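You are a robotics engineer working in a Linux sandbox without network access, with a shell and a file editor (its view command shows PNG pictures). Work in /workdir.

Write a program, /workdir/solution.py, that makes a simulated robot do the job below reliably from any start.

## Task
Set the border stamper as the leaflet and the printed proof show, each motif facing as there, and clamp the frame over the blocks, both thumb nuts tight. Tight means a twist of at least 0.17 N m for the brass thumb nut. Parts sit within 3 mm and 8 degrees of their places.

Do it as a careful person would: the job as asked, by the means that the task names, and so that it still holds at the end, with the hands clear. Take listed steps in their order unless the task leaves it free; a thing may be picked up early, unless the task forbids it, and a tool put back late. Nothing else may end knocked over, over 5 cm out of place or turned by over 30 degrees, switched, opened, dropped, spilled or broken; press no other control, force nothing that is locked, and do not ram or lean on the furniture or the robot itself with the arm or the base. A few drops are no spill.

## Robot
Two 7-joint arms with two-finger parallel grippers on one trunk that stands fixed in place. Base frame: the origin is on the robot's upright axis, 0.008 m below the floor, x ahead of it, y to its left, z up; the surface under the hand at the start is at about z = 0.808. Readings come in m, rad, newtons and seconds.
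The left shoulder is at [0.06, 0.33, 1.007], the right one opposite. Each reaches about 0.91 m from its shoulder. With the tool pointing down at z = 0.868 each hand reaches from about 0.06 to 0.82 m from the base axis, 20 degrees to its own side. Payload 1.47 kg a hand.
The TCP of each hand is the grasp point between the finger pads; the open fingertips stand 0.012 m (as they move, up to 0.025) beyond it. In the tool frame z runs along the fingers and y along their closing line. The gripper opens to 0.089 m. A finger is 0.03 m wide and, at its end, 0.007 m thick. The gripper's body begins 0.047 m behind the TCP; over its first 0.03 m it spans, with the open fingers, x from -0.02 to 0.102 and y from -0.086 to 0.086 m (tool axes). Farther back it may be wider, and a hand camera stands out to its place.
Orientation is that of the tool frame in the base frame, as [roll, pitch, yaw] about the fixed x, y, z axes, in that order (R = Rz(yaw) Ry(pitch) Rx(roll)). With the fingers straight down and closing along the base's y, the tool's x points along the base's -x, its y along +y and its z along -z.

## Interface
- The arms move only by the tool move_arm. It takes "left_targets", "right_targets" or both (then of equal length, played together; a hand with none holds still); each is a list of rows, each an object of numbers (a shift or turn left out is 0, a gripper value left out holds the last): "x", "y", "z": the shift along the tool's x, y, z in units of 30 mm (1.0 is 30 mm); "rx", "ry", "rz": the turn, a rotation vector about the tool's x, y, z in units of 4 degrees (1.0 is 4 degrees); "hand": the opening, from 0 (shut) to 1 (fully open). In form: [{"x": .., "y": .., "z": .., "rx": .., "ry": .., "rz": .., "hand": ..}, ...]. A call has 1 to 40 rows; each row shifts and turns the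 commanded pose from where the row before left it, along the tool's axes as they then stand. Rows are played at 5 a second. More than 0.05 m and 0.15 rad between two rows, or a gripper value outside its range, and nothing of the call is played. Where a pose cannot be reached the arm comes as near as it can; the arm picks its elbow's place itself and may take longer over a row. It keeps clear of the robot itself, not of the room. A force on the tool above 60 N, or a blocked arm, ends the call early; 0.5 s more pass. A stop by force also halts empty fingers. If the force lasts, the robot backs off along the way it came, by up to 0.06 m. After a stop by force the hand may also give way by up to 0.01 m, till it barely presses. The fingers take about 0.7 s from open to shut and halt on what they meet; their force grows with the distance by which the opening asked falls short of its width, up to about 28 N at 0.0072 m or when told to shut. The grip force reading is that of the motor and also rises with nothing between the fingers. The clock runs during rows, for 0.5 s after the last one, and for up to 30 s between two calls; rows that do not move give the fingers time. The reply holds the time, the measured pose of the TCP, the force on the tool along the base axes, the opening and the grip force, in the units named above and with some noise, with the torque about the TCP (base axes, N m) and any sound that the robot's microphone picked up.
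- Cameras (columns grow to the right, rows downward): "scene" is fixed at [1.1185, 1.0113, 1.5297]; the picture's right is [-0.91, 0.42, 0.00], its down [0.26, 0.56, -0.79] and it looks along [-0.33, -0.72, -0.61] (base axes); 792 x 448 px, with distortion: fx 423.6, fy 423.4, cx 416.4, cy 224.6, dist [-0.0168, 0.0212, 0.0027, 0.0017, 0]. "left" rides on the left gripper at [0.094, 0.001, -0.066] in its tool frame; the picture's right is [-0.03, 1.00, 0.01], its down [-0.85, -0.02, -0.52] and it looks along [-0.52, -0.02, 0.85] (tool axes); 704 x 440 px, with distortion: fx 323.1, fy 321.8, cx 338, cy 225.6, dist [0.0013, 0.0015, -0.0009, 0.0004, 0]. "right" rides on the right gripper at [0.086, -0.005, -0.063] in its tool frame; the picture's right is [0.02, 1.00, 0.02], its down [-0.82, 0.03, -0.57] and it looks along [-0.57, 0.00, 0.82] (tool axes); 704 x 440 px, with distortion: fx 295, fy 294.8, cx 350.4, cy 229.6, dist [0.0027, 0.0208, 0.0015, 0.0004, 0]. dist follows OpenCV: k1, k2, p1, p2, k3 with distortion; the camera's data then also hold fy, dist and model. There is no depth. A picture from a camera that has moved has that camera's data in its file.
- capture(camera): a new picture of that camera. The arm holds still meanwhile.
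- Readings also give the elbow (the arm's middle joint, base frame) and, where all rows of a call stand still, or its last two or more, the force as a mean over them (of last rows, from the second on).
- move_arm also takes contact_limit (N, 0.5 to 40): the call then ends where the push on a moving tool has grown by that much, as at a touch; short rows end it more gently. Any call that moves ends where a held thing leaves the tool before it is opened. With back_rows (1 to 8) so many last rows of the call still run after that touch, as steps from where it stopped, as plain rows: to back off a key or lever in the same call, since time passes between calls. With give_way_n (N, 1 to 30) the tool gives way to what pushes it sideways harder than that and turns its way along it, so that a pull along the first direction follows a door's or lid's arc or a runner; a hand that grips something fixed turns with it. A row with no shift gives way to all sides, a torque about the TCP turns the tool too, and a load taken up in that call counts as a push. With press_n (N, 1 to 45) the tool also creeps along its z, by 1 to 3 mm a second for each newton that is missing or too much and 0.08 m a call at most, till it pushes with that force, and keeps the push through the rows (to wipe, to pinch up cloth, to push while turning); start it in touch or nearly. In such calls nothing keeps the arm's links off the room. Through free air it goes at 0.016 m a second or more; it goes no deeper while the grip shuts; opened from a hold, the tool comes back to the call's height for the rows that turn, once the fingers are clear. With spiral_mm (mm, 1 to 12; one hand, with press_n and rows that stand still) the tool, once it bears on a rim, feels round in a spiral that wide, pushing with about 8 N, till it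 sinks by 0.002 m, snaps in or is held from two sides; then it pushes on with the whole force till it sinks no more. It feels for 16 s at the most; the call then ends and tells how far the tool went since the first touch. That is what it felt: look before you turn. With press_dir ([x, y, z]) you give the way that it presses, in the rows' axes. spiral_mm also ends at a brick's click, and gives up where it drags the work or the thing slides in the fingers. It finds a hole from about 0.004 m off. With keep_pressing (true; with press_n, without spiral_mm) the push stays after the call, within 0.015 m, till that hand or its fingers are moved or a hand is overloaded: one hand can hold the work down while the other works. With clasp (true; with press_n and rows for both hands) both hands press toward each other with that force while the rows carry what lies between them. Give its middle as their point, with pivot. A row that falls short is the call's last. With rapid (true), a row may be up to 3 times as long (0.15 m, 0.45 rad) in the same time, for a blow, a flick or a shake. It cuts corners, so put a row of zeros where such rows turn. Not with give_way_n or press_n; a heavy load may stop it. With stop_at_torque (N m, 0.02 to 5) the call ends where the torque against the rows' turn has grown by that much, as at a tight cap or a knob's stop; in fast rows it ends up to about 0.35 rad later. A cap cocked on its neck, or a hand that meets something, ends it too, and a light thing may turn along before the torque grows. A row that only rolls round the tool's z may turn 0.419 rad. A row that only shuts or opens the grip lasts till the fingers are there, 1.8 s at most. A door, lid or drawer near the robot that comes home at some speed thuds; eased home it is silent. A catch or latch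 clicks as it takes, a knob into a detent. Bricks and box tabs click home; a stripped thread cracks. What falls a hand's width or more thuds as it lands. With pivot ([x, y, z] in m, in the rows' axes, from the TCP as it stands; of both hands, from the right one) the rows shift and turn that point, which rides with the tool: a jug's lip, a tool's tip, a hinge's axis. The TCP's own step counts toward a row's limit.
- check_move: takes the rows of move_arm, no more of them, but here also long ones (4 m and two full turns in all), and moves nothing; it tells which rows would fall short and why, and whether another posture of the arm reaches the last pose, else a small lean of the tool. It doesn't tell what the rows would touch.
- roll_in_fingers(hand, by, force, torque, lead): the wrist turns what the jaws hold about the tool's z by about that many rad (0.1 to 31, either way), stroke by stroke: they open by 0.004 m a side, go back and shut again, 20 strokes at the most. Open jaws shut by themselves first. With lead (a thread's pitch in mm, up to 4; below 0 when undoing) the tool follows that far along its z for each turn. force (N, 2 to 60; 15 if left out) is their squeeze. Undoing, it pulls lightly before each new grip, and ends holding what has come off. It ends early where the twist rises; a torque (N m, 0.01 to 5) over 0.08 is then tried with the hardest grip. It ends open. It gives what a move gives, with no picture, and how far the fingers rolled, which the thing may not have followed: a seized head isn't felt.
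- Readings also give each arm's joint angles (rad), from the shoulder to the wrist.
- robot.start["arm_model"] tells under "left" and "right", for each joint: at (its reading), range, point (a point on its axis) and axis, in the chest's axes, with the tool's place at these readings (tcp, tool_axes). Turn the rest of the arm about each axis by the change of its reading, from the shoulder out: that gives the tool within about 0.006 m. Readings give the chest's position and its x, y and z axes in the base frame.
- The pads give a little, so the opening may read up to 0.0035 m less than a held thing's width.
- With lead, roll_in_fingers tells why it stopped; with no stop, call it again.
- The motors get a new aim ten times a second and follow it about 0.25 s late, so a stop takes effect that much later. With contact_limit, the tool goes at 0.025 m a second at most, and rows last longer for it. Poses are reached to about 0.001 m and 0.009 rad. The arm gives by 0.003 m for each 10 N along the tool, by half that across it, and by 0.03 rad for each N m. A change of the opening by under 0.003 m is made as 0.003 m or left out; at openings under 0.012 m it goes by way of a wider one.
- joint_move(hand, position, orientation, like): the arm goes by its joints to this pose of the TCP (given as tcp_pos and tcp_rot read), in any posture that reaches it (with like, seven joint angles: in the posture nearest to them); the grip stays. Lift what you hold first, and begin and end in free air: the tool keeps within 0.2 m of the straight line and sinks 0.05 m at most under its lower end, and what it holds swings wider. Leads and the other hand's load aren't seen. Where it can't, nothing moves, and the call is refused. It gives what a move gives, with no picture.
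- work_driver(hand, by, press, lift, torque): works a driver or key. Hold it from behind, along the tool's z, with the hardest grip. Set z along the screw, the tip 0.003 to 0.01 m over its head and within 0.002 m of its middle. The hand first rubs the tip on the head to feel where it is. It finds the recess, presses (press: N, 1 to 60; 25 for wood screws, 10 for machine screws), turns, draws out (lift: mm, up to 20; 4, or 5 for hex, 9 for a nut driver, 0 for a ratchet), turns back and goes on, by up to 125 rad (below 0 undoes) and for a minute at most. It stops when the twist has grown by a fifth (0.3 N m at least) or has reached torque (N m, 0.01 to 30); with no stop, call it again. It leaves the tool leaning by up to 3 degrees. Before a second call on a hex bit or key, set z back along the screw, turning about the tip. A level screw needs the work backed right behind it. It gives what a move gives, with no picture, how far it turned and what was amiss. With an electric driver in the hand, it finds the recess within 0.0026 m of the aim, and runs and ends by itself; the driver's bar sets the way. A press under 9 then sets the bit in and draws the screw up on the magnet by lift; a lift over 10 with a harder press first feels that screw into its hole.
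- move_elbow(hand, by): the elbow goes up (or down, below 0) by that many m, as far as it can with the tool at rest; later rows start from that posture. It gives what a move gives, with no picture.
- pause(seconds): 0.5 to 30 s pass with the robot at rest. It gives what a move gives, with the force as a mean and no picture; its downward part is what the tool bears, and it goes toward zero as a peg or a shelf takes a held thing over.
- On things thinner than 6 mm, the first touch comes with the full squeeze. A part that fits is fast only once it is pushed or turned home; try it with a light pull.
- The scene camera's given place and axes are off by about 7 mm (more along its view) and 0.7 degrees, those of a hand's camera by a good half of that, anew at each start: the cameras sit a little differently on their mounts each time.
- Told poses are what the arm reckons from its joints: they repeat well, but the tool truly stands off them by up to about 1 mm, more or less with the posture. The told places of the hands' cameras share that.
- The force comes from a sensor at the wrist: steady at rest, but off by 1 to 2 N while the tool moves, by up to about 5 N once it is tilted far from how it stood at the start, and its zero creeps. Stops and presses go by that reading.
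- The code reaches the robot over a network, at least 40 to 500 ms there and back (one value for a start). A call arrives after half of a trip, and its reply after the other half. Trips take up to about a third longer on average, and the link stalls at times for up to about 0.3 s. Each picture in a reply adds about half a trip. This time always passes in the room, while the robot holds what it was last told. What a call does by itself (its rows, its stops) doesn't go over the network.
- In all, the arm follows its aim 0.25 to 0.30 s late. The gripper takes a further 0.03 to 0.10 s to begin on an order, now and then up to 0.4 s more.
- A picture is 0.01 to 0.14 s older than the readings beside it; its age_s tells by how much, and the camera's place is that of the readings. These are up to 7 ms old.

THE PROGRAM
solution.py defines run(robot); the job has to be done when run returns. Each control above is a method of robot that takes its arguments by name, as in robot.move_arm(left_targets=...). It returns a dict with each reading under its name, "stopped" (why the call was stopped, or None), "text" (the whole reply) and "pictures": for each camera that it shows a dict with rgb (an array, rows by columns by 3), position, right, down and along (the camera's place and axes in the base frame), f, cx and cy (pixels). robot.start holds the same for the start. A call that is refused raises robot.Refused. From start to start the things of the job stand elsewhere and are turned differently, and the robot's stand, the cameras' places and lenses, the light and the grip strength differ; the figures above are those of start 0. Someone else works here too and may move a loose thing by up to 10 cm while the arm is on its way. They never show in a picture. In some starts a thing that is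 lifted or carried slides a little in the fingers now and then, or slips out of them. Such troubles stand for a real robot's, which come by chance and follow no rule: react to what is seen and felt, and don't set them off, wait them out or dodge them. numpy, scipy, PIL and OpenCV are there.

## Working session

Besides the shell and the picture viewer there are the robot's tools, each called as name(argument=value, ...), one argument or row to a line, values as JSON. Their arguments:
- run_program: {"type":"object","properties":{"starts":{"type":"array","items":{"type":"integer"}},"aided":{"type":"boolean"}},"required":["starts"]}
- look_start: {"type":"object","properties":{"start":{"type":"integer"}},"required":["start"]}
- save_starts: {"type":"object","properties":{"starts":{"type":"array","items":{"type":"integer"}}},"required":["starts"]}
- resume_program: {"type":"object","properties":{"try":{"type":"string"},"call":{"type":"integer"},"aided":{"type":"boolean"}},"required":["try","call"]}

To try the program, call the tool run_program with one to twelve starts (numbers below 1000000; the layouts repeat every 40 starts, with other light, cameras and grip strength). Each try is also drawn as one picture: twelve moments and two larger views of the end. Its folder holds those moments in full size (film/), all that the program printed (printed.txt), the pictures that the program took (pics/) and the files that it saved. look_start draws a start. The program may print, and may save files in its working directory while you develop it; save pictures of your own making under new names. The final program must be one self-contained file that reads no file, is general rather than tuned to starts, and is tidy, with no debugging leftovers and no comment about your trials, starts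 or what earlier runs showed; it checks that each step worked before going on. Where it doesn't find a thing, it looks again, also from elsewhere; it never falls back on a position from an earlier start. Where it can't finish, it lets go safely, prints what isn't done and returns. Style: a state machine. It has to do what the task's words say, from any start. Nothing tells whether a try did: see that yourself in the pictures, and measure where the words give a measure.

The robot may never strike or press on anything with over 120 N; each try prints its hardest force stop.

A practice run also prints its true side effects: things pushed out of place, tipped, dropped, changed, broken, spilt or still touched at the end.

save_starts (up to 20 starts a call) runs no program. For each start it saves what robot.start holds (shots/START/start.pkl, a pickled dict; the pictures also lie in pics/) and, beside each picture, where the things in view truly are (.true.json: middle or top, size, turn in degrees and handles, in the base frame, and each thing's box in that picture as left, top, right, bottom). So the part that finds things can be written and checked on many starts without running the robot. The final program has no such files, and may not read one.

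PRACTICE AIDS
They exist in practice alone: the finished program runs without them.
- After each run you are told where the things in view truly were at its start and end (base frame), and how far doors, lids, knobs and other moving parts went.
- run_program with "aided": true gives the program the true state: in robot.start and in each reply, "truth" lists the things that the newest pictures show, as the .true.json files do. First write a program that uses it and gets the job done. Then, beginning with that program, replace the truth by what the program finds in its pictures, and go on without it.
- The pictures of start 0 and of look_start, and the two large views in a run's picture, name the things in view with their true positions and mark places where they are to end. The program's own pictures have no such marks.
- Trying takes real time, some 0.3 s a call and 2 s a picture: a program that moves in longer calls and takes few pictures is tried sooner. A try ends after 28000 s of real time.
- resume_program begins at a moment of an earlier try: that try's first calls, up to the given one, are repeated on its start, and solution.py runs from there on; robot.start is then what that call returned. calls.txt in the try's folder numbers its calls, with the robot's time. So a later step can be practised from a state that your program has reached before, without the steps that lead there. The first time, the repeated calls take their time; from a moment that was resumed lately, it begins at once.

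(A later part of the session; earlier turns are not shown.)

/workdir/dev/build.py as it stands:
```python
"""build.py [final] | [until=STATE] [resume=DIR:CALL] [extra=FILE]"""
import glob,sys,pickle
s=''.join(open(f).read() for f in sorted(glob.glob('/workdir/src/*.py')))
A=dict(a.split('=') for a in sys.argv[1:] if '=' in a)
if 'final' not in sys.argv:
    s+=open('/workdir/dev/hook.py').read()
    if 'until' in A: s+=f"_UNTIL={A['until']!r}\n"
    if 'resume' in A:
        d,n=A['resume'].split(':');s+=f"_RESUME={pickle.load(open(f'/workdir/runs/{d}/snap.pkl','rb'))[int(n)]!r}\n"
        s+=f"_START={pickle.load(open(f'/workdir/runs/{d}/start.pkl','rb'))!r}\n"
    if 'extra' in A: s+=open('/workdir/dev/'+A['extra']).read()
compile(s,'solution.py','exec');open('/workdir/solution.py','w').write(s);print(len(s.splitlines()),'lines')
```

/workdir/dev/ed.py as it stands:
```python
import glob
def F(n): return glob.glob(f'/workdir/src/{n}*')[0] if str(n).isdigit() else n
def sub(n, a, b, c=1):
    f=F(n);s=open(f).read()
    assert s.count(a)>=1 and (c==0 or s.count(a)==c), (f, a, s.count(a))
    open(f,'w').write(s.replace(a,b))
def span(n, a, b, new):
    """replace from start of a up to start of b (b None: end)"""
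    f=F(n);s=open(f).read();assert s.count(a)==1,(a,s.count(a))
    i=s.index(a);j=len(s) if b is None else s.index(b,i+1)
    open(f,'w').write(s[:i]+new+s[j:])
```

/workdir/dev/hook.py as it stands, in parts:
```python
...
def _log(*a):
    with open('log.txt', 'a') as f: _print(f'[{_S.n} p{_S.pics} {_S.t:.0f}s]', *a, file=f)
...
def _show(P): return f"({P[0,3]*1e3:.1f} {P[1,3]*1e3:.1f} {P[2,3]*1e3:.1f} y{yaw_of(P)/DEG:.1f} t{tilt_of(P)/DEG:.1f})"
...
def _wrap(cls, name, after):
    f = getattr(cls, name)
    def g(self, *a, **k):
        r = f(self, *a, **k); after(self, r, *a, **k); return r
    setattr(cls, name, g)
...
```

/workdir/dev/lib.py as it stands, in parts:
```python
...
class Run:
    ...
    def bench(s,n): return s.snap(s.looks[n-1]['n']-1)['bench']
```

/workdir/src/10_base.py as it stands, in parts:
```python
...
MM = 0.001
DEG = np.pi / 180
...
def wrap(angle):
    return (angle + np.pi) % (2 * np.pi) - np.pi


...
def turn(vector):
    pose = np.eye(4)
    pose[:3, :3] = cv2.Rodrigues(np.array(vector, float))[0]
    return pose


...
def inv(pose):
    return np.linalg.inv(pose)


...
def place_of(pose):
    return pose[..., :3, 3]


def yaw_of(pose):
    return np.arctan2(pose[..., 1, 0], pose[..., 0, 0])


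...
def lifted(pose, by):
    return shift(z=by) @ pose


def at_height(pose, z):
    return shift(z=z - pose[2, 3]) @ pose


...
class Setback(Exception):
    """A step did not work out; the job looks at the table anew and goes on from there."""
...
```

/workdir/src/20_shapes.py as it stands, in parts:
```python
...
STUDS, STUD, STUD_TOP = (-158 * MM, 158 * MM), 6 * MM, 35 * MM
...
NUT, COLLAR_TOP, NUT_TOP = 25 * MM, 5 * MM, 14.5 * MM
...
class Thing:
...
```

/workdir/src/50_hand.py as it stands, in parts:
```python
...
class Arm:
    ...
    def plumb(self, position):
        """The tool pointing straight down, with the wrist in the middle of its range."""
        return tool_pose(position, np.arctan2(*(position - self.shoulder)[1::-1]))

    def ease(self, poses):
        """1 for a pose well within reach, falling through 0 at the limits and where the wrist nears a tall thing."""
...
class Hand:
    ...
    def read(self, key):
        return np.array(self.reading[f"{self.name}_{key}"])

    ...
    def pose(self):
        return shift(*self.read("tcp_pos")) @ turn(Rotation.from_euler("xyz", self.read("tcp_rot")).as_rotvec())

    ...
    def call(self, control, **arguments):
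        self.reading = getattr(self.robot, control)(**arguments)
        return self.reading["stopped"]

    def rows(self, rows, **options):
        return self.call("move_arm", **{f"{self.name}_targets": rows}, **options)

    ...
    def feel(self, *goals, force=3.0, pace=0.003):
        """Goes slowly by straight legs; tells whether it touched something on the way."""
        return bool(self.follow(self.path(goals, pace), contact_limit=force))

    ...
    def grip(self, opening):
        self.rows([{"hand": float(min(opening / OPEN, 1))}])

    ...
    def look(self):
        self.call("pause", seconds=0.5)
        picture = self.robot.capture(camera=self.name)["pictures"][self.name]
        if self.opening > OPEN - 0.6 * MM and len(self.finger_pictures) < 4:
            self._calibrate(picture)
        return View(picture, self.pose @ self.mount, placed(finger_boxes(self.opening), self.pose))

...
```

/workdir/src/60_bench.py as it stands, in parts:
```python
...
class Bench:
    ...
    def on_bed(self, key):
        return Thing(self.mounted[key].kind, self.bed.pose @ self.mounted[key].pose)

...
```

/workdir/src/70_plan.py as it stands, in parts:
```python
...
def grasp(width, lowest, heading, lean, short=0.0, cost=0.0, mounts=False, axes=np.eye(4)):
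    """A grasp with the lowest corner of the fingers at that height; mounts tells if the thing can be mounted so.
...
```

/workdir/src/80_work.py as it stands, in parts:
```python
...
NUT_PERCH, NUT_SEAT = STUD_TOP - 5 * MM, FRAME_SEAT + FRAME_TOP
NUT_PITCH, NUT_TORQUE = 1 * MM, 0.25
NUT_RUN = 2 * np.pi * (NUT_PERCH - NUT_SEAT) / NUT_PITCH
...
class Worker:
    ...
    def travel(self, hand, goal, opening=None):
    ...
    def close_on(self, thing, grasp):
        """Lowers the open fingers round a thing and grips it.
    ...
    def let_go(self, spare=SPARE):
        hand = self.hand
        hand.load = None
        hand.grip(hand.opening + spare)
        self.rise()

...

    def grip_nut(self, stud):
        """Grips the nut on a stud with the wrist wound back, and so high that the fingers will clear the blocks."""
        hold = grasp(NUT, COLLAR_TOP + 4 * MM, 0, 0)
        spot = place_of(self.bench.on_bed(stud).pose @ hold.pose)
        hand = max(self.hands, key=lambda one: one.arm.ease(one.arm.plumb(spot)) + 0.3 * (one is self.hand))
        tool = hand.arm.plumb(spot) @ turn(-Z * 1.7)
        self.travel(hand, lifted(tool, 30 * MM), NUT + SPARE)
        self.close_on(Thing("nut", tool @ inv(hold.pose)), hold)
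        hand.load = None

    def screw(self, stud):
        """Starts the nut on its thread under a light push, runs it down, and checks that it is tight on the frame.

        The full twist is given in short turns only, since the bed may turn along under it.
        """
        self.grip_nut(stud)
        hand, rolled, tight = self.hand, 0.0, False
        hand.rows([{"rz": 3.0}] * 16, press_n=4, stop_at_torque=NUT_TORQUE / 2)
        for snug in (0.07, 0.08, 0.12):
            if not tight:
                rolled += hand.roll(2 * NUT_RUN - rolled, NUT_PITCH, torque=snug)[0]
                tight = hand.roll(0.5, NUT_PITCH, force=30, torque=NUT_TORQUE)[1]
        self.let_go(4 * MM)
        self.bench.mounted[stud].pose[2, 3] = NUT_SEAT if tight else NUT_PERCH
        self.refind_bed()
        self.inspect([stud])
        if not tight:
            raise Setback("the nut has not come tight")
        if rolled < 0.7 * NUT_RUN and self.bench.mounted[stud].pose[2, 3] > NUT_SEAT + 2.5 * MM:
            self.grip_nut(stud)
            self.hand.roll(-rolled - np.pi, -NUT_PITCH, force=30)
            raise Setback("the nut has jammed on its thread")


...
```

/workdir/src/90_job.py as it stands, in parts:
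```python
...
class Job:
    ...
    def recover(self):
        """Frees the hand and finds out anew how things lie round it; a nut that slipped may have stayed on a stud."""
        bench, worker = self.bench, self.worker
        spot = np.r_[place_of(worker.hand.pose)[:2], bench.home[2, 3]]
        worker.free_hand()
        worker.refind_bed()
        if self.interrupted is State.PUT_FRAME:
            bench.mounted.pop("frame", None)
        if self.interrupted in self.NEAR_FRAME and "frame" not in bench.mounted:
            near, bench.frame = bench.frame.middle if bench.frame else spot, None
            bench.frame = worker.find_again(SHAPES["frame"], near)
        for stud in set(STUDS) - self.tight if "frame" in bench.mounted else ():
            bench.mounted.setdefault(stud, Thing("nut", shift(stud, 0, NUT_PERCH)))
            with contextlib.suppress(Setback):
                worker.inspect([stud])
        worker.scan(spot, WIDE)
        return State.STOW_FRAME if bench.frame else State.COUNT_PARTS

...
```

```bash
cd /workdir && grep -a "TORQUE\|Error" runs/054*/log.txt; dev/lg 053_start61 0 600 120 | grep -a -B1 -A1 "FIT False\|load" | grep -a -B3 -A6 "FIT False" | head -30;  dev/lg 053_start61 0 600 120 | grep -a -B58 "FIT False" | head -20
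```

```text
[334 p64] bed True (344.0 -52.2 9.7 y-16.3 t0.4) 0.61 err[0.7 0.7 1.3] y0.1 t0
--
[418 p64] feel False [-0.1 -0.2 -0.1] 0.00 [ 0.3 0.1 -0.3]
[418 p64] FIT False left nut tool off [-2.4 -2.6 -8.9] lean 1 head 180
[422 p65] load (0.3 0.1 31.9 y-60.2 t175.3) err[-2.7 -0.8 -2. ] y-8.6 t1
[422 p65] bed True (343.8 -50.5 9.3 y-17.2 t0.4) 0.61 err[-0.1 0.6 1. ] y0.2 t0
--
[474 p72] held nut 25.3 16.9 (0.2 -0.0 33.1 y-90.0 t179.8)
[478 p73] load (-2.5 0.0 33.1 y-90.0 t179.8) err[ 2.4 1.9 -3. ] y-14.4 t1
[478 p73] bed True (343.2 -50.6 9.0 y-17.0 t0.2) 0.73 err[0.4 1.1 0.6] y0.5 t0
[361 p64] feel False [ 0.1 0.1 -0.2] -0.00 [ 0.3 0.1 -0.4]
[362 p64] feel True [ 0.2 -0.4 5.5] -0.07 [0.4 0. 0.6]
[363 p64] feel True [ 0.1 -0.1 5.5] 0.00 [ 0.5 -0.2 0.5]
[364 p64] feel False [-0.6 0. -0.2] 0.00 [ 0.4 0. -0.4]
[365 p64] feel True [0.2 0.5 5.5] -0.17 [ 0.4 -0.2 0.6]
[366 p64] feel True [0. 0. 5.5] 0.00 [ 0.3 -0.1 0.7]
[367 p64] feel False [-0.4 0.1 -0.4] 0.00 [ 0.3 0.1 -0.4]
[368 p64] feel True [-0.1 -0.5 5.5] 0.19 [0.4 0. 0.5]
[369 p64] feel True [ 0.1 -0.1 5.5] 0.00 [0.5 0.1 0.7]
[370 p64] feel False [-0.3 0.3 -0.4] 0.00 [ 0.4 0.2 -0.5]
[371 p64] feel True [ 0.2 -0. 5.5] -0.09 [0.2 0.2 0.3]
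[372 p64] feel True [ 0.1 -0.1 5.5] 0.00 [0.2 0. 0.8]
[373 p64] feel False [-0.2 0.3 -0.1] 0.00 [ 0.2 0.3 -0.7]
[374 p64] feel True [0.9 0. 5.5] -0.19 [0.5 0. 0.5]
[375 p64] feel True [-0.2 0. 5.5] 0.00 [0.6 0.2 0.7]
[376 p64] feel False [-0.7 0.1 -0.6] 0.00 [ 0.4 0. -0.4]
[377 p64] feel True [ 0.3 -0.1 5.5] 0.01 [0.3 0.1 0.4]
[378 p64] feel True [ 0.3 -0.2 5.5] 0.00 [0.6 0.1 0.6]
[379 p64] feel False [-0.8 0.1 -0.1] 0.00 [ 0.4 0. -0.6]
[380 p64] feel True [ 0. -0.1 5.5] 0.08 [0.4 0.1 0.4]
```

```bash
cd /workdir && cut -c1-150 runs/054_start87/log.txt | head -12; cat runs/054_start87/calls.txt | tail -7; grep -ah "held nut" runs/05*/log.txt | awk '{print int($6*2)/2}' | sort -n | uniq -c | tr '\n' ' '; dev/lg 053_start87 325 396 140 | grep -a "held\|roll\|sits\|bed "
```

```text
[4 p0 1363s]     feel False [0.4 0.3 0.3] -0.19 [1.2 0.1 0.7]
[6 p0 1366s] Traceback (most recent call last):
  File "solution.py", line 2362, in run
    if '_experiment' in globals(): return _experiment(j)
                                          ~~~~~~~~~~~^^^
  File "solution.py", line 2371, in _experiment
    w.grip_nut(stud); h = w.hand
    ~~~~~~~~~~^^^^^^
  File "solution.py", line 1949, in grip_nut
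    self.close_on(Thing("nut", tool @ inv(hold.pose)), hold)
    ~~~~~~~~~~~~~^^^^^^^^^^^^^^^^^^^^^^^^^^^^^^^^^^^^^^^^^^^
  File "solution.py", line 2296, in g
396 1354.5 s capture
397 1356.0 s pause
398 1359.5 s move_arm
399 1360.5 s move_arm
400 1362.6 s move_arm
401 1364.4 s move_arm
402 1366.2 s move_arm
      1 24.5      19 25      56 25.5      14 26 [325 p58] roll None 10.001 z 0.8701 
[326 p58] roll None 10.001 z 0.8694 
[327 p58] roll None 10.001 z 0.8675 
[328 p58] roll the twist at the wrist rose to the torque asked for 4.136 z 0.8673 7]|chest position: [-0.0001, -0.0, 1.0069]|chest axes: [[1
[330 p58] roll the twist at the wrist rose to the torque asked for 0.017 z 0.8661 7]|chest position: [-0.0001, -0.0, 1.0069]|chest axes: [[1
[341 p61] bed True (305.5 -64.6 6.0 y-18.9 t0.0) 0.75 err[ 0.3 1.3 -0.5] y0.0 t0
[350 p64] bed True (305.8 -64.6 5.9 y-18.9 t0.2) 0.76 err[ 0. 1.1 -0.6] y0.0 t0
[350 p64] sits True nut (0.4 -0.1 0.3 y-2.5 t1.9) 0.85 err[-0.5 0.3 -0.6] y8.5 t0
[356 p65] held nut 25.2 16.6 (0.2 -0.0 33.4 y-90.0 t180.0)
[360 p66] bed True (305.7 -62.4 7.1 y-19.0 t0.2) 0.72 err[ 1.6 -0.5 0.5] y-0.0 t0
[368 p66] held nut 25.6 18.5 (-0.7 -0.0 34.8 y0.0 t179.9)
[370 p66] roll None 10.001 z 0.8702 
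[371 p66] roll None 10.001 z 0.8695 
[373 p66] roll None 10.001 z 0.8671 
[374 p66] roll the twist at the wrist rose to the torque asked for 3.578 z 0.8666 7]|chest position: [-0.0001, -0.0, 1.0069]|chest axes: [[1
[375 p66] roll the twist at the wrist rose to the torque asked for 0.017 z 0.8666 7]|chest position: [-0.0001, -0.0, 1.0069]|chest axes: [[1
[386 p69] bed True (305.7 -62.0 6.0 y-21.1 t0.0) 0.75 err[ 0.9 2.3 -0.5] y-0.2 t0
[396 p72] bed True (306.3 -61.1 7.7 y-21.3 t0.8) 0.72 err[0.8 1.1 1.2] y-0.4 t0
[396 p72] sits True nut (1.1 0.1 -0.2 y-0.2 t3.7) 0.80 err[-0.2 0.6 -2. ] y-4.6 t0
```

```bash
cd /workdir && cat > dev/x3.py <<'EOF'
def _experiment(j):
    w = j.worker
    _wrap(Hand, 'grip', lambda h, r, o: _log('grip', o, h.opening, h.read('gripper_force'), h.read('contact_force'), _show(h.pose)))
    for stud in STUDS:
        try: w.grip_nut(stud)
        except Setback as e:
            _log('FAILED'); h = w.hand; h.look()
            h.rows([{}] * 6, give_way_n=2); _log('gave', h.opening, h.read('gripper_force'), h.read('contact_force'), _show(h.pose))
        h = w.hand
        h.grip(0); h.call('pause', seconds=1); t0 = h.read('wrist_torque')[2]; y0 = yaw_of(h.pose); out = []
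        for k in range(14):
            h.rows([{'rz': -0.25 if k < 8 else -1.5}, {}, {}])
            out.append('%.0f:%.3f' % (wrap(yaw_of(h.pose) - y0) / DEG, h.read('wrist_torque')[2] - t0))
        _log('TORQUE', *out)
        w.let_go()
EOF
timeout 60 python dev/build.py resume=053_start87:396 extra=x3.py
```

```text
2382 lines
```

resume_program(
  try="053_start87",
  call=396,
  aided=true,
)

```text
start 87: the program ran to its end; ended at 1433 s after 52 calls; force stops 0; side effects: bs nut1 was turned back after it was tightened; picture: runs/055_start87/film.png
truly, at the start (base frame, m): stamper bed middle [0.798, 0.126, 0.82], turned -138.0 degrees; green leaf block middle [0.331, -0.108, 0.814], turned 30.0 degrees; blue flower block middle [0.526, -0.161, 0.822], turned -10.0 degrees; green leaf block middle [0.382, -0.024, 0.814], turned 174.0 degrees; yellow diamond block middle [0.653, -0.048, 0.822], turned 0.0 degrees; red heart block middle [0.584, -0.011, 0.822], turned -150.0 degrees; yellow diamond block middle [0.578, -0.093, 0.822], turned -170.0 degrees; green leaf block middle [0.534, -0.052, 0.822], turned -24.0 degrees; blue flower block middle [0.416, -0.197, 0.814], turned -156.0 degrees; green leaf block middle [0.477, 0.067, 0.814], turned -135.0 degrees; clamp frame middle [0.708, 0.201, 0.822], turned -131.0 degrees; brass thumb nut middle [0.357, -0.169, 0.81], turned 104.0 degrees; brass thumb nut middle [0.381, -0.277, 0.81], turned -170.0 degrees; filling cup middle [0.47, -0.37, 0.85], turned 76.0 degrees; trigger middle [0.575, -0.438, 0.952], turned to -0.0 degrees (shut 0.0, open 17.0); block board middle [0.524, -0.062, 0.806], turned -134.0 degrees
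truly, at the end (base frame, m): stamper bed middle [0.528, -0.032, 0.826], turned -159.0 degrees; green leaf block middle [0.585, -0.011, 0.83], turned -159.0 degrees; blue flower block middle [0.444, -0.064, 0.83], turned 21.0 degrees; green leaf block middle [0.416, -0.075, 0.83], turned -159.0 degrees; yellow diamond block middle [0.5, -0.043, 0.83], turned 21.0 degrees; red heart block middle [0.529, -0.032, 0.83], turned -159.0 degrees; yellow diamond block middle [0.556, -0.021, 0.83], turned -159.0 degrees; green leaf block middle [0.473, -0.054, 0.83], turned 21.0 degrees; blue flower block middle [0.613, 0.0, 0.83], turned 111.0 degrees; green leaf block middle [0.641, 0.011, 0.83], turned 21.0 degrees; clamp frame middle [0.528, -0.032, 0.828], turned -159.0 degrees; brass thumb nut middle [0.676, 0.024, 0.84], turned -170.0 degrees; brass thumb nut middle [0.38, -0.088, 0.84], turned -171.0 degrees; block board middle [0.525, -0.061, 0.806], turned -134.0 degrees; filling cup middle [0.47, -0.37, 0.85], turned 76.0 degrees; wooden clapper middle [0.613, -0.358, 0.824], turned -38.0 degrees
truly, parts that move: trigger turns from 0 (shut) to 17 (open) degrees: -0 at the start, -0 to -0 on the way, -0 at the end; spray button slides from 0 (shut) to 5 (open) mm: -0 at the start, -0 to -0 on the way, -0 at the end
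```

```bash
cd /workdir && cut -c1-220 runs/055_start87/log.txt | head -24
```

```text
[4 p0 1363s]     feel False [0.4 0.5 0.5] -0.02 [ 1.1 -0.3  0.8]
[5 p0 1364s]   STOP stopped in row 1 (left hand): the held thing left the tool; the commanded pose is now the measured one
[5 p0 1364s] grip 0.022500000000000003 0.0224 0.1 [1.7 0.1 3.2] (677.1 22.5 872.4 y70.9 t180.0)
[6 p0 1366s] grip 0.019000000000000003 0.0192 0.1 [0.9 0.4 0.7] (677.1 22.4 872.6 y70.9 t179.9)
[6 p0 1366s] FAILED
[9 p1 1369s] gave 0.0192 0.0 [0.9 0.3 0.5] (677.2 22.4 872.6 y70.9 t179.9)
[10 p1 1371s] grip 0 0.0 21.3 [0.9 0.4 0.4] (677.1 22.4 872.5 y70.9 t179.9)
[25 p1 1393s] TORQUE 1:0.010 2:0.010 3:0.000 4:0.000 5:0.000 6:0.000 7:0.000 8:0.000 14:0.000 20:0.000 26:0.000 32:0.000 38:0.000 44:0.000
[26 p1 1394s] grip 0.012 0.012 0.1 [ 0.9 -0.4  1.3] (677.5 22.5 872.5 y114.7 t179.8)
[29 p1 1400s]   elbow left [0.1499, 0.2389, 1.2759] None
[33 p1 1405s]     feel False [-0.3 -0.5 -0.6] -0.13 [ 0.9 -0.3  0.6]
[34 p1 1407s] grip 0.022500000000000003 0.0256 16.5 [ 0.8 -0.4  0.7] (379.9 -88.9 864.8 y45.0 t179.7)
[34 p1 1407s]   held nut 25.6 16.5 (0.5 -0.0 34.1 y0.0 t179.8)
[35 p1 1408s] grip 0 0.0256 27.3 [ 0.7 -0.1  1.1] (379.9 -88.9 864.8 y44.9 t179.6)
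[50 p1 1430s] TORQUE 1:-0.210 1:-0.150 3:-0.230 4:-0.100 5:-0.150 6:-0.150 7:-0.090 8:-0.130 14:0.050 20:-0.020 26:0.020 32:0.010 38:0.000 44:0.010
[51 p1 1431s] grip 0.0376 0.0376 0.1 [0.8 0.1 0.6] (380.4 -89.2 865.0 y88.9 t179.7)
```

```bash
cd /workdir/dev && cat > t.py <<'EOF'
from ed import *
span(80, "    def grip_nut(", "    def screw(", '''    def grip_nut(self, stud):
        """Grips the nut on a stud with the wrist wound back.

        The fingers first feel for its top, as they must take enough of its rim and yet stay above the blocks.
        """
        hold = grasp(NUT, NUT_TOP - NUT_RIM_HELD, 0, 0)
        spot = place_of(self.bench.on_bed(stud).pose @ hold.pose)
        hand = max(self.hands, key=lambda one: one.arm.ease(one.arm.plumb(spot)) + 0.3 * (one is self.hand))
        tool = hand.arm.plumb(spot) @ turn(-Z * 1.7)
        self.travel(hand, lifted(tool, 30 * MM), 14 * MM)
        if not hand.feel(lifted(tool, -5 * MM), pace=0.0012):
            raise Setback("the nut is not on its stud")
        tool = at_height(tool, hand.pose[2, 3] - NUT_RIM_HELD)
        self.close_on(Thing("nut", tool @ inv(hold.pose)), hold)
        hand.load = None

''')
sub(80, "NUT_PITCH, NUT_TORQUE = 1 * MM, 0.25", "NUT_PITCH, NUT_TORQUE, NUT_RIM_HELD = 1 * MM, 0.25, 5.5 * MM")
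sub(90, '''        for stud in set(STUDS) - self.tight if "frame" in bench.mounted else ():''', '''        for stud in sorted(set(STUDS) - self.tight, reverse=True) if "frame" in bench.mounted else ():''')
EOF
timeout 60 python t.py; cd ..; timeout 60 python dev/build.py resume=053_start87:396 extra=x3.py; dev/lg 053_start61 330 424 120 | grep -a "load\| bed \|FIT"; awk '$1>=335 && $1<=418 {print $1,$9,$10,$11}' runs/053_start61/joints.txt | awk 'NR%3==1' | head -28 | paste - - - -
```

```text
2388 lines
[334 p64] load (-0.1 0.1 33.1 y-60.0 t180.0) err[-3.5 -1.1 -2.7] y-8.9 t0
[334 p64] bed True (344.0 -52.2 9.7 y-16.3 t0.4) 0.61 err[0.7 0.7 1.3] y0.1 t0
[418 p64] FIT False left nut tool off [-2.4 -2.6 -8.9] lean 1 head 180
[422 p65] load (0.3 0.1 31.9 y-60.2 t175.3) err[-2.7 -0.8 -2. ] y-8.6 t1
[422 p65] bed True (343.8 -50.5 9.3 y-17.2 t0.4) 0.61 err[-0.1 0.6 1. ] y0.2 t0
335 0.6247 0.0287 0.8681	338 0.6244 0.03 0.868	341 0.6246 0.0294 0.868	344 0.6244 0.0302 0.868
347 0.6236 0.0295 0.8681	350 0.6252 0.0296 0.8682	353 0.6236 0.0302 0.8682	356 0.6235 0.0285 0.8677
359 0.6256 0.0312 0.8679	362 0.6225 0.0284 0.8679	365 0.6259 0.0298 0.8679	368 0.6241 0.0304 0.8679
371 0.6229 0.028 0.8679	374 0.6276 0.0308 0.8679	377 0.6221 0.0299 0.8679	380 0.6243 0.028 0.8679
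383 0.6256 0.0315 0.8679	386 0.6216 0.0282 0.8683	389 0.627 0.0301 0.8678	392 0.6231 0.0313 0.8679
395 0.6232 0.0278 0.8679	398 0.6276 0.0316 0.8677	401 0.6204 0.0289 0.8679	404 0.6258 0.0281 0.868
407 0.6252 0.0331 0.868	410 0.6214 0.0266 0.8678	413 0.6285 0.0308 0.8679	416 0.6209 0.031 0.8678
```

resume_program(
  try="053_start87",
  call=396,
  aided=true,
)

```text
start 87: the program ran to its end; ended at 1440 s after 48 calls; force stops 0; side effects: bs nut0 was turned back after it was tightened; picture: runs/056_start87/film.png
truly, at the start (base frame, m): stamper bed middle [0.798, 0.126, 0.82], turned -138.0 degrees; green leaf block middle [0.331, -0.108, 0.814], turned 30.0 degrees; blue flower block middle [0.526, -0.161, 0.822], turned -10.0 degrees; green leaf block middle [0.382, -0.024, 0.814], turned 174.0 degrees; yellow diamond block middle [0.653, -0.048, 0.822], turned 0.0 degrees; red heart block middle [0.584, -0.011, 0.822], turned -150.0 degrees; yellow diamond block middle [0.578, -0.093, 0.822], turned -170.0 degrees; green leaf block middle [0.534, -0.052, 0.822], turned -24.0 degrees; blue flower block middle [0.416, -0.197, 0.814], turned -156.0 degrees; green leaf block middle [0.477, 0.067, 0.814], turned -135.0 degrees; clamp frame middle [0.708, 0.201, 0.822], turned -131.0 degrees; brass thumb nut middle [0.357, -0.169, 0.81], turned 104.0 degrees; brass thumb nut middle [0.381, -0.277, 0.81], turned -170.0 degrees; filling cup middle [0.47, -0.37, 0.85], turned 76.0 degrees; trigger middle [0.575, -0.438, 0.952], turned to -0.0 degrees (shut 0.0, open 17.0); block board middle [0.524, -0.062, 0.806], turned -134.0 degrees
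truly, at the end (base frame, m): stamper bed middle [0.528, -0.032, 0.826], turned -159.0 degrees; green leaf block middle [0.584, -0.011, 0.83], turned -159.0 degrees; blue flower block middle [0.444, -0.064, 0.83], turned 21.0 degrees; green leaf block middle [0.416, -0.075, 0.83], turned -159.0 degrees; yellow diamond block middle [0.5, -0.043, 0.83], turned 21.0 degrees; red heart block middle [0.528, -0.032, 0.83], turned -159.0 degrees; yellow diamond block middle [0.556, -0.021, 0.83], turned -159.0 degrees; green leaf block middle [0.472, -0.054, 0.83], turned 21.0 degrees; blue flower block middle [0.612, 0.0, 0.83], turned 111.0 degrees; green leaf block middle [0.64, 0.011, 0.83], turned 21.0 degrees; clamp frame middle [0.527, -0.032, 0.828], turned -159.0 degrees; brass thumb nut middle [0.675, 0.024, 0.84], turned -126.0 degrees; brass thumb nut middle [0.38, -0.089, 0.84], turned -171.0 degrees; block board middle [0.525, -0.061, 0.806], turned -134.0 degrees; filling cup middle [0.47, -0.37, 0.85], turned 76.0 degrees; wooden clapper middle [0.613, -0.358, 0.824], turned -38.0 degrees
truly, parts that move: trigger turns from 0 (shut) to 17 (open) degrees: -0 at the start, -0 to -0 on the way, -0 at the end; spray button slides from 0 (shut) to 5 (open) mm: -0 at the start, -0 to -0 on the way, -0 at the end
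```

```bash
cd /workdir && cut -c1-220 runs/056_start87/log.txt | head -24
```

```text
[3 p0 1367s]     feel True [-0.  -1.3  7.4] -0.31 [0.7 0.  1.3]
[5 p0 1371s]     feel False [-0.   0.3  0.3] 0.21 [1.5 0.3 0.9]
[6 p0 1372s] grip 0.022500000000000003 0.026 18.9 [1.2 0.4 0.8] (676.2 23.2 867.6 y70.7 t179.8)
[6 p0 1372s]   held nut 26.0 18.9 (-0.3 -0.0 35.0 y0.0 t180.0)
[7 p0 1374s] grip 0 0.026 27.2 [1.1 0.2 0.6] (676.3 23.2 867.6 y70.7 t179.8)
[22 p0 1396s] TORQUE 1:-0.170 2:-0.160 3:-0.130 4:-0.160 5:-0.120 6:-0.110 7:-0.110 8:-0.110 14:0.000 20:0.000 26:0.010 32:-0.010 38:-0.020 44:-0.040
[23 p0 1397s] grip 0.038 0.038 0.1 [0.7 0.4 0.8] (676.3 23.5 866.6 y115.2 t179.7)
[26 p0 1403s]   elbow left [0.154, 0.2429, 1.2761] None
[27 p0 1408s]     feel True [ 0.7  1.2 12.4] 0.15 [0.9 0.3 1.1]
[29 p0 1412s]     feel False [-0.1 -0.1 -0.6] -0.36 [0.7 0.5 0.6]
[30 p0 1414s] grip 0.022500000000000003 0.0256 17.1 [3.4 0.3 0.5] (380.3 -88.2 866.3 y45.1 t179.8)
[30 p0 1414s]   held nut 25.6 17.1 (-0.2 -0.0 33.7 y0.0 t180.0)
[31 p0 1415s] grip 0 0.0256 26.8 [1.5 0.4 1.1] (379.9 -88.0 866.3 y45.0 t179.8)
[46 p0 1437s] TORQUE 1:-0.210 2:-0.210 3:-0.160 4:-0.160 5:-0.140 6:-0.180 7:-0.120 8:-0.110 14:-0.040 20:-0.020 26:0.030 32:0.020 38:0.020 44:0.010
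[47 p0 1438s] grip 0.0376 0.0376 0.1 [0.7 0.  0.5] (380.1 -88.6 866.4 y88.9 t180.0)
```

```bash
cd /workdir && ls && wc -l src/* && sed -n 1,60p src/80_work*
```

```text
dev
pics
runs
shots
solution.py
src
src_bak1
src_bak2
src_bak3
src_bak4
src_bak5
src_bak6
src_bak7
start0
view
   178 src/10_base.py
   192 src/20_shapes.py
   170 src/30_view.py
   253 src/40_find.py
   281 src/50_hand.py
   141 src/60_bench.py
   340 src/70_plan.py
   441 src/80_work.py
   265 src/90_job.py
  2261 total
# ---------------------------------------------------------------- skills

WIDE, MEDIUM, CLOSE = 0.85 * MM, 0.75 * MM, 0.55 * MM    # what a pixel spans in a view of a region, the bed, a part
FRAME_SEAT = POCKET_FLOOR + FLANGE_TOP
NUT_PERCH, NUT_SEAT = STUD_TOP - 5 * MM, FRAME_SEAT + FRAME_TOP
NUT_PITCH, NUT_TORQUE, NUT_RIM_HELD = 1 * MM, 0.25, 5.5 * MM
NUT_RUN = 2 * np.pi * (NUT_PERCH - NUT_SEAT) / NUT_PITCH
HAUL_PACE = 1.7 * MM    # any faster, and the jerks of its rubber feet work the bed out of the fingers
ENDS_UNSEEN = np.array([0, 1, 1, 1, 1, 1])    # from near, nothing tells where the frame is along its length
BED_PLAY = leeway(2, 1, 0.4, 0.5) * (1, 1, 1, 0, 1, 1)    # it may lie pitched, with its feet on a board
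PECKS = [np.array([np.cos(2.4 * k), 0.55 * np.sin(2.4 * k)]) * k ** 0.6 * 0.6 * MM for k in range(28)]


class Worker:
    """Looks, takes, carries, fits, hauls and screws, with one hand at a time."""

    def __init__(self, hands, bench):
        self.hands, self.hand, self.bench = hands, hands[0], bench
        self.planner = Planner(bench, hands)

    def travel(self, hand, goal, opening=None):
        if hand is not self.hand:
            self.travel(self.hand, self.hand.rest)
            self.hand = hand
        if hand.twisted and not hand.load:
            hand.follow(hand.path(self.planner.route(hand, hand.ready), 0.04))
            hand.untwist()
        stops = self.planner.route(hand, goal, opening)
        if hand.load and hand.load.kind == "frame":
            hand.move(*stops, pace=0.005, contact_limit=6)
        else:
            hand.move(*stops, pace=0.025 if hand.load else 0.04, opening=opening)

    def rise(self):
        self.hand.move(*self.planner.ascent(self.hand), pace=0.015)

    def look_round(self, target, fineness=WIDE, count=3):
        """Views of a point from different sides; if none can be had, one from where the hand is."""
        views = []
        for _ in range(count):
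            outlook = self.planner.outlook(target, fineness, self.hand, views)
            if outlook:
                with contextlib.suppress(Shortfall):
                    self.travel(*outlook, OPEN)
                views.append(self.hand.look())
        return views or [self.hand.look()]

    def note_parts(self, views, centre, size):
        """Replaces what is known of the loose parts in a square by what the views show."""
        bench = self.bench
        square = flat_pose((*centre[:2], bench.home[2, 3]), yaw_of(bench.home))
        found = find_parts(views, square, size, bench.level, bench.stamper_boxes() + bench.frame_boxes())
        found = [replace(part, pose=bench.unsunk(part)) for part in found if not bench.near_cup(part.middle, 40 * MM)]
        bench.loose = found + [
            part for part in bench.loose
            if not (abs(apply(inv(square), part.middle)).max() < size / 2 and views_of(part.middle, views))
            and all(np.linalg.norm(part.middle - other.middle) > 18 * MM for other in found)]

    def scan(self, centre, fineness):
        self.note_parts(self.look_round(centre, fineness), centre, 0.3 if fineness == WIDE else 0.08)
```

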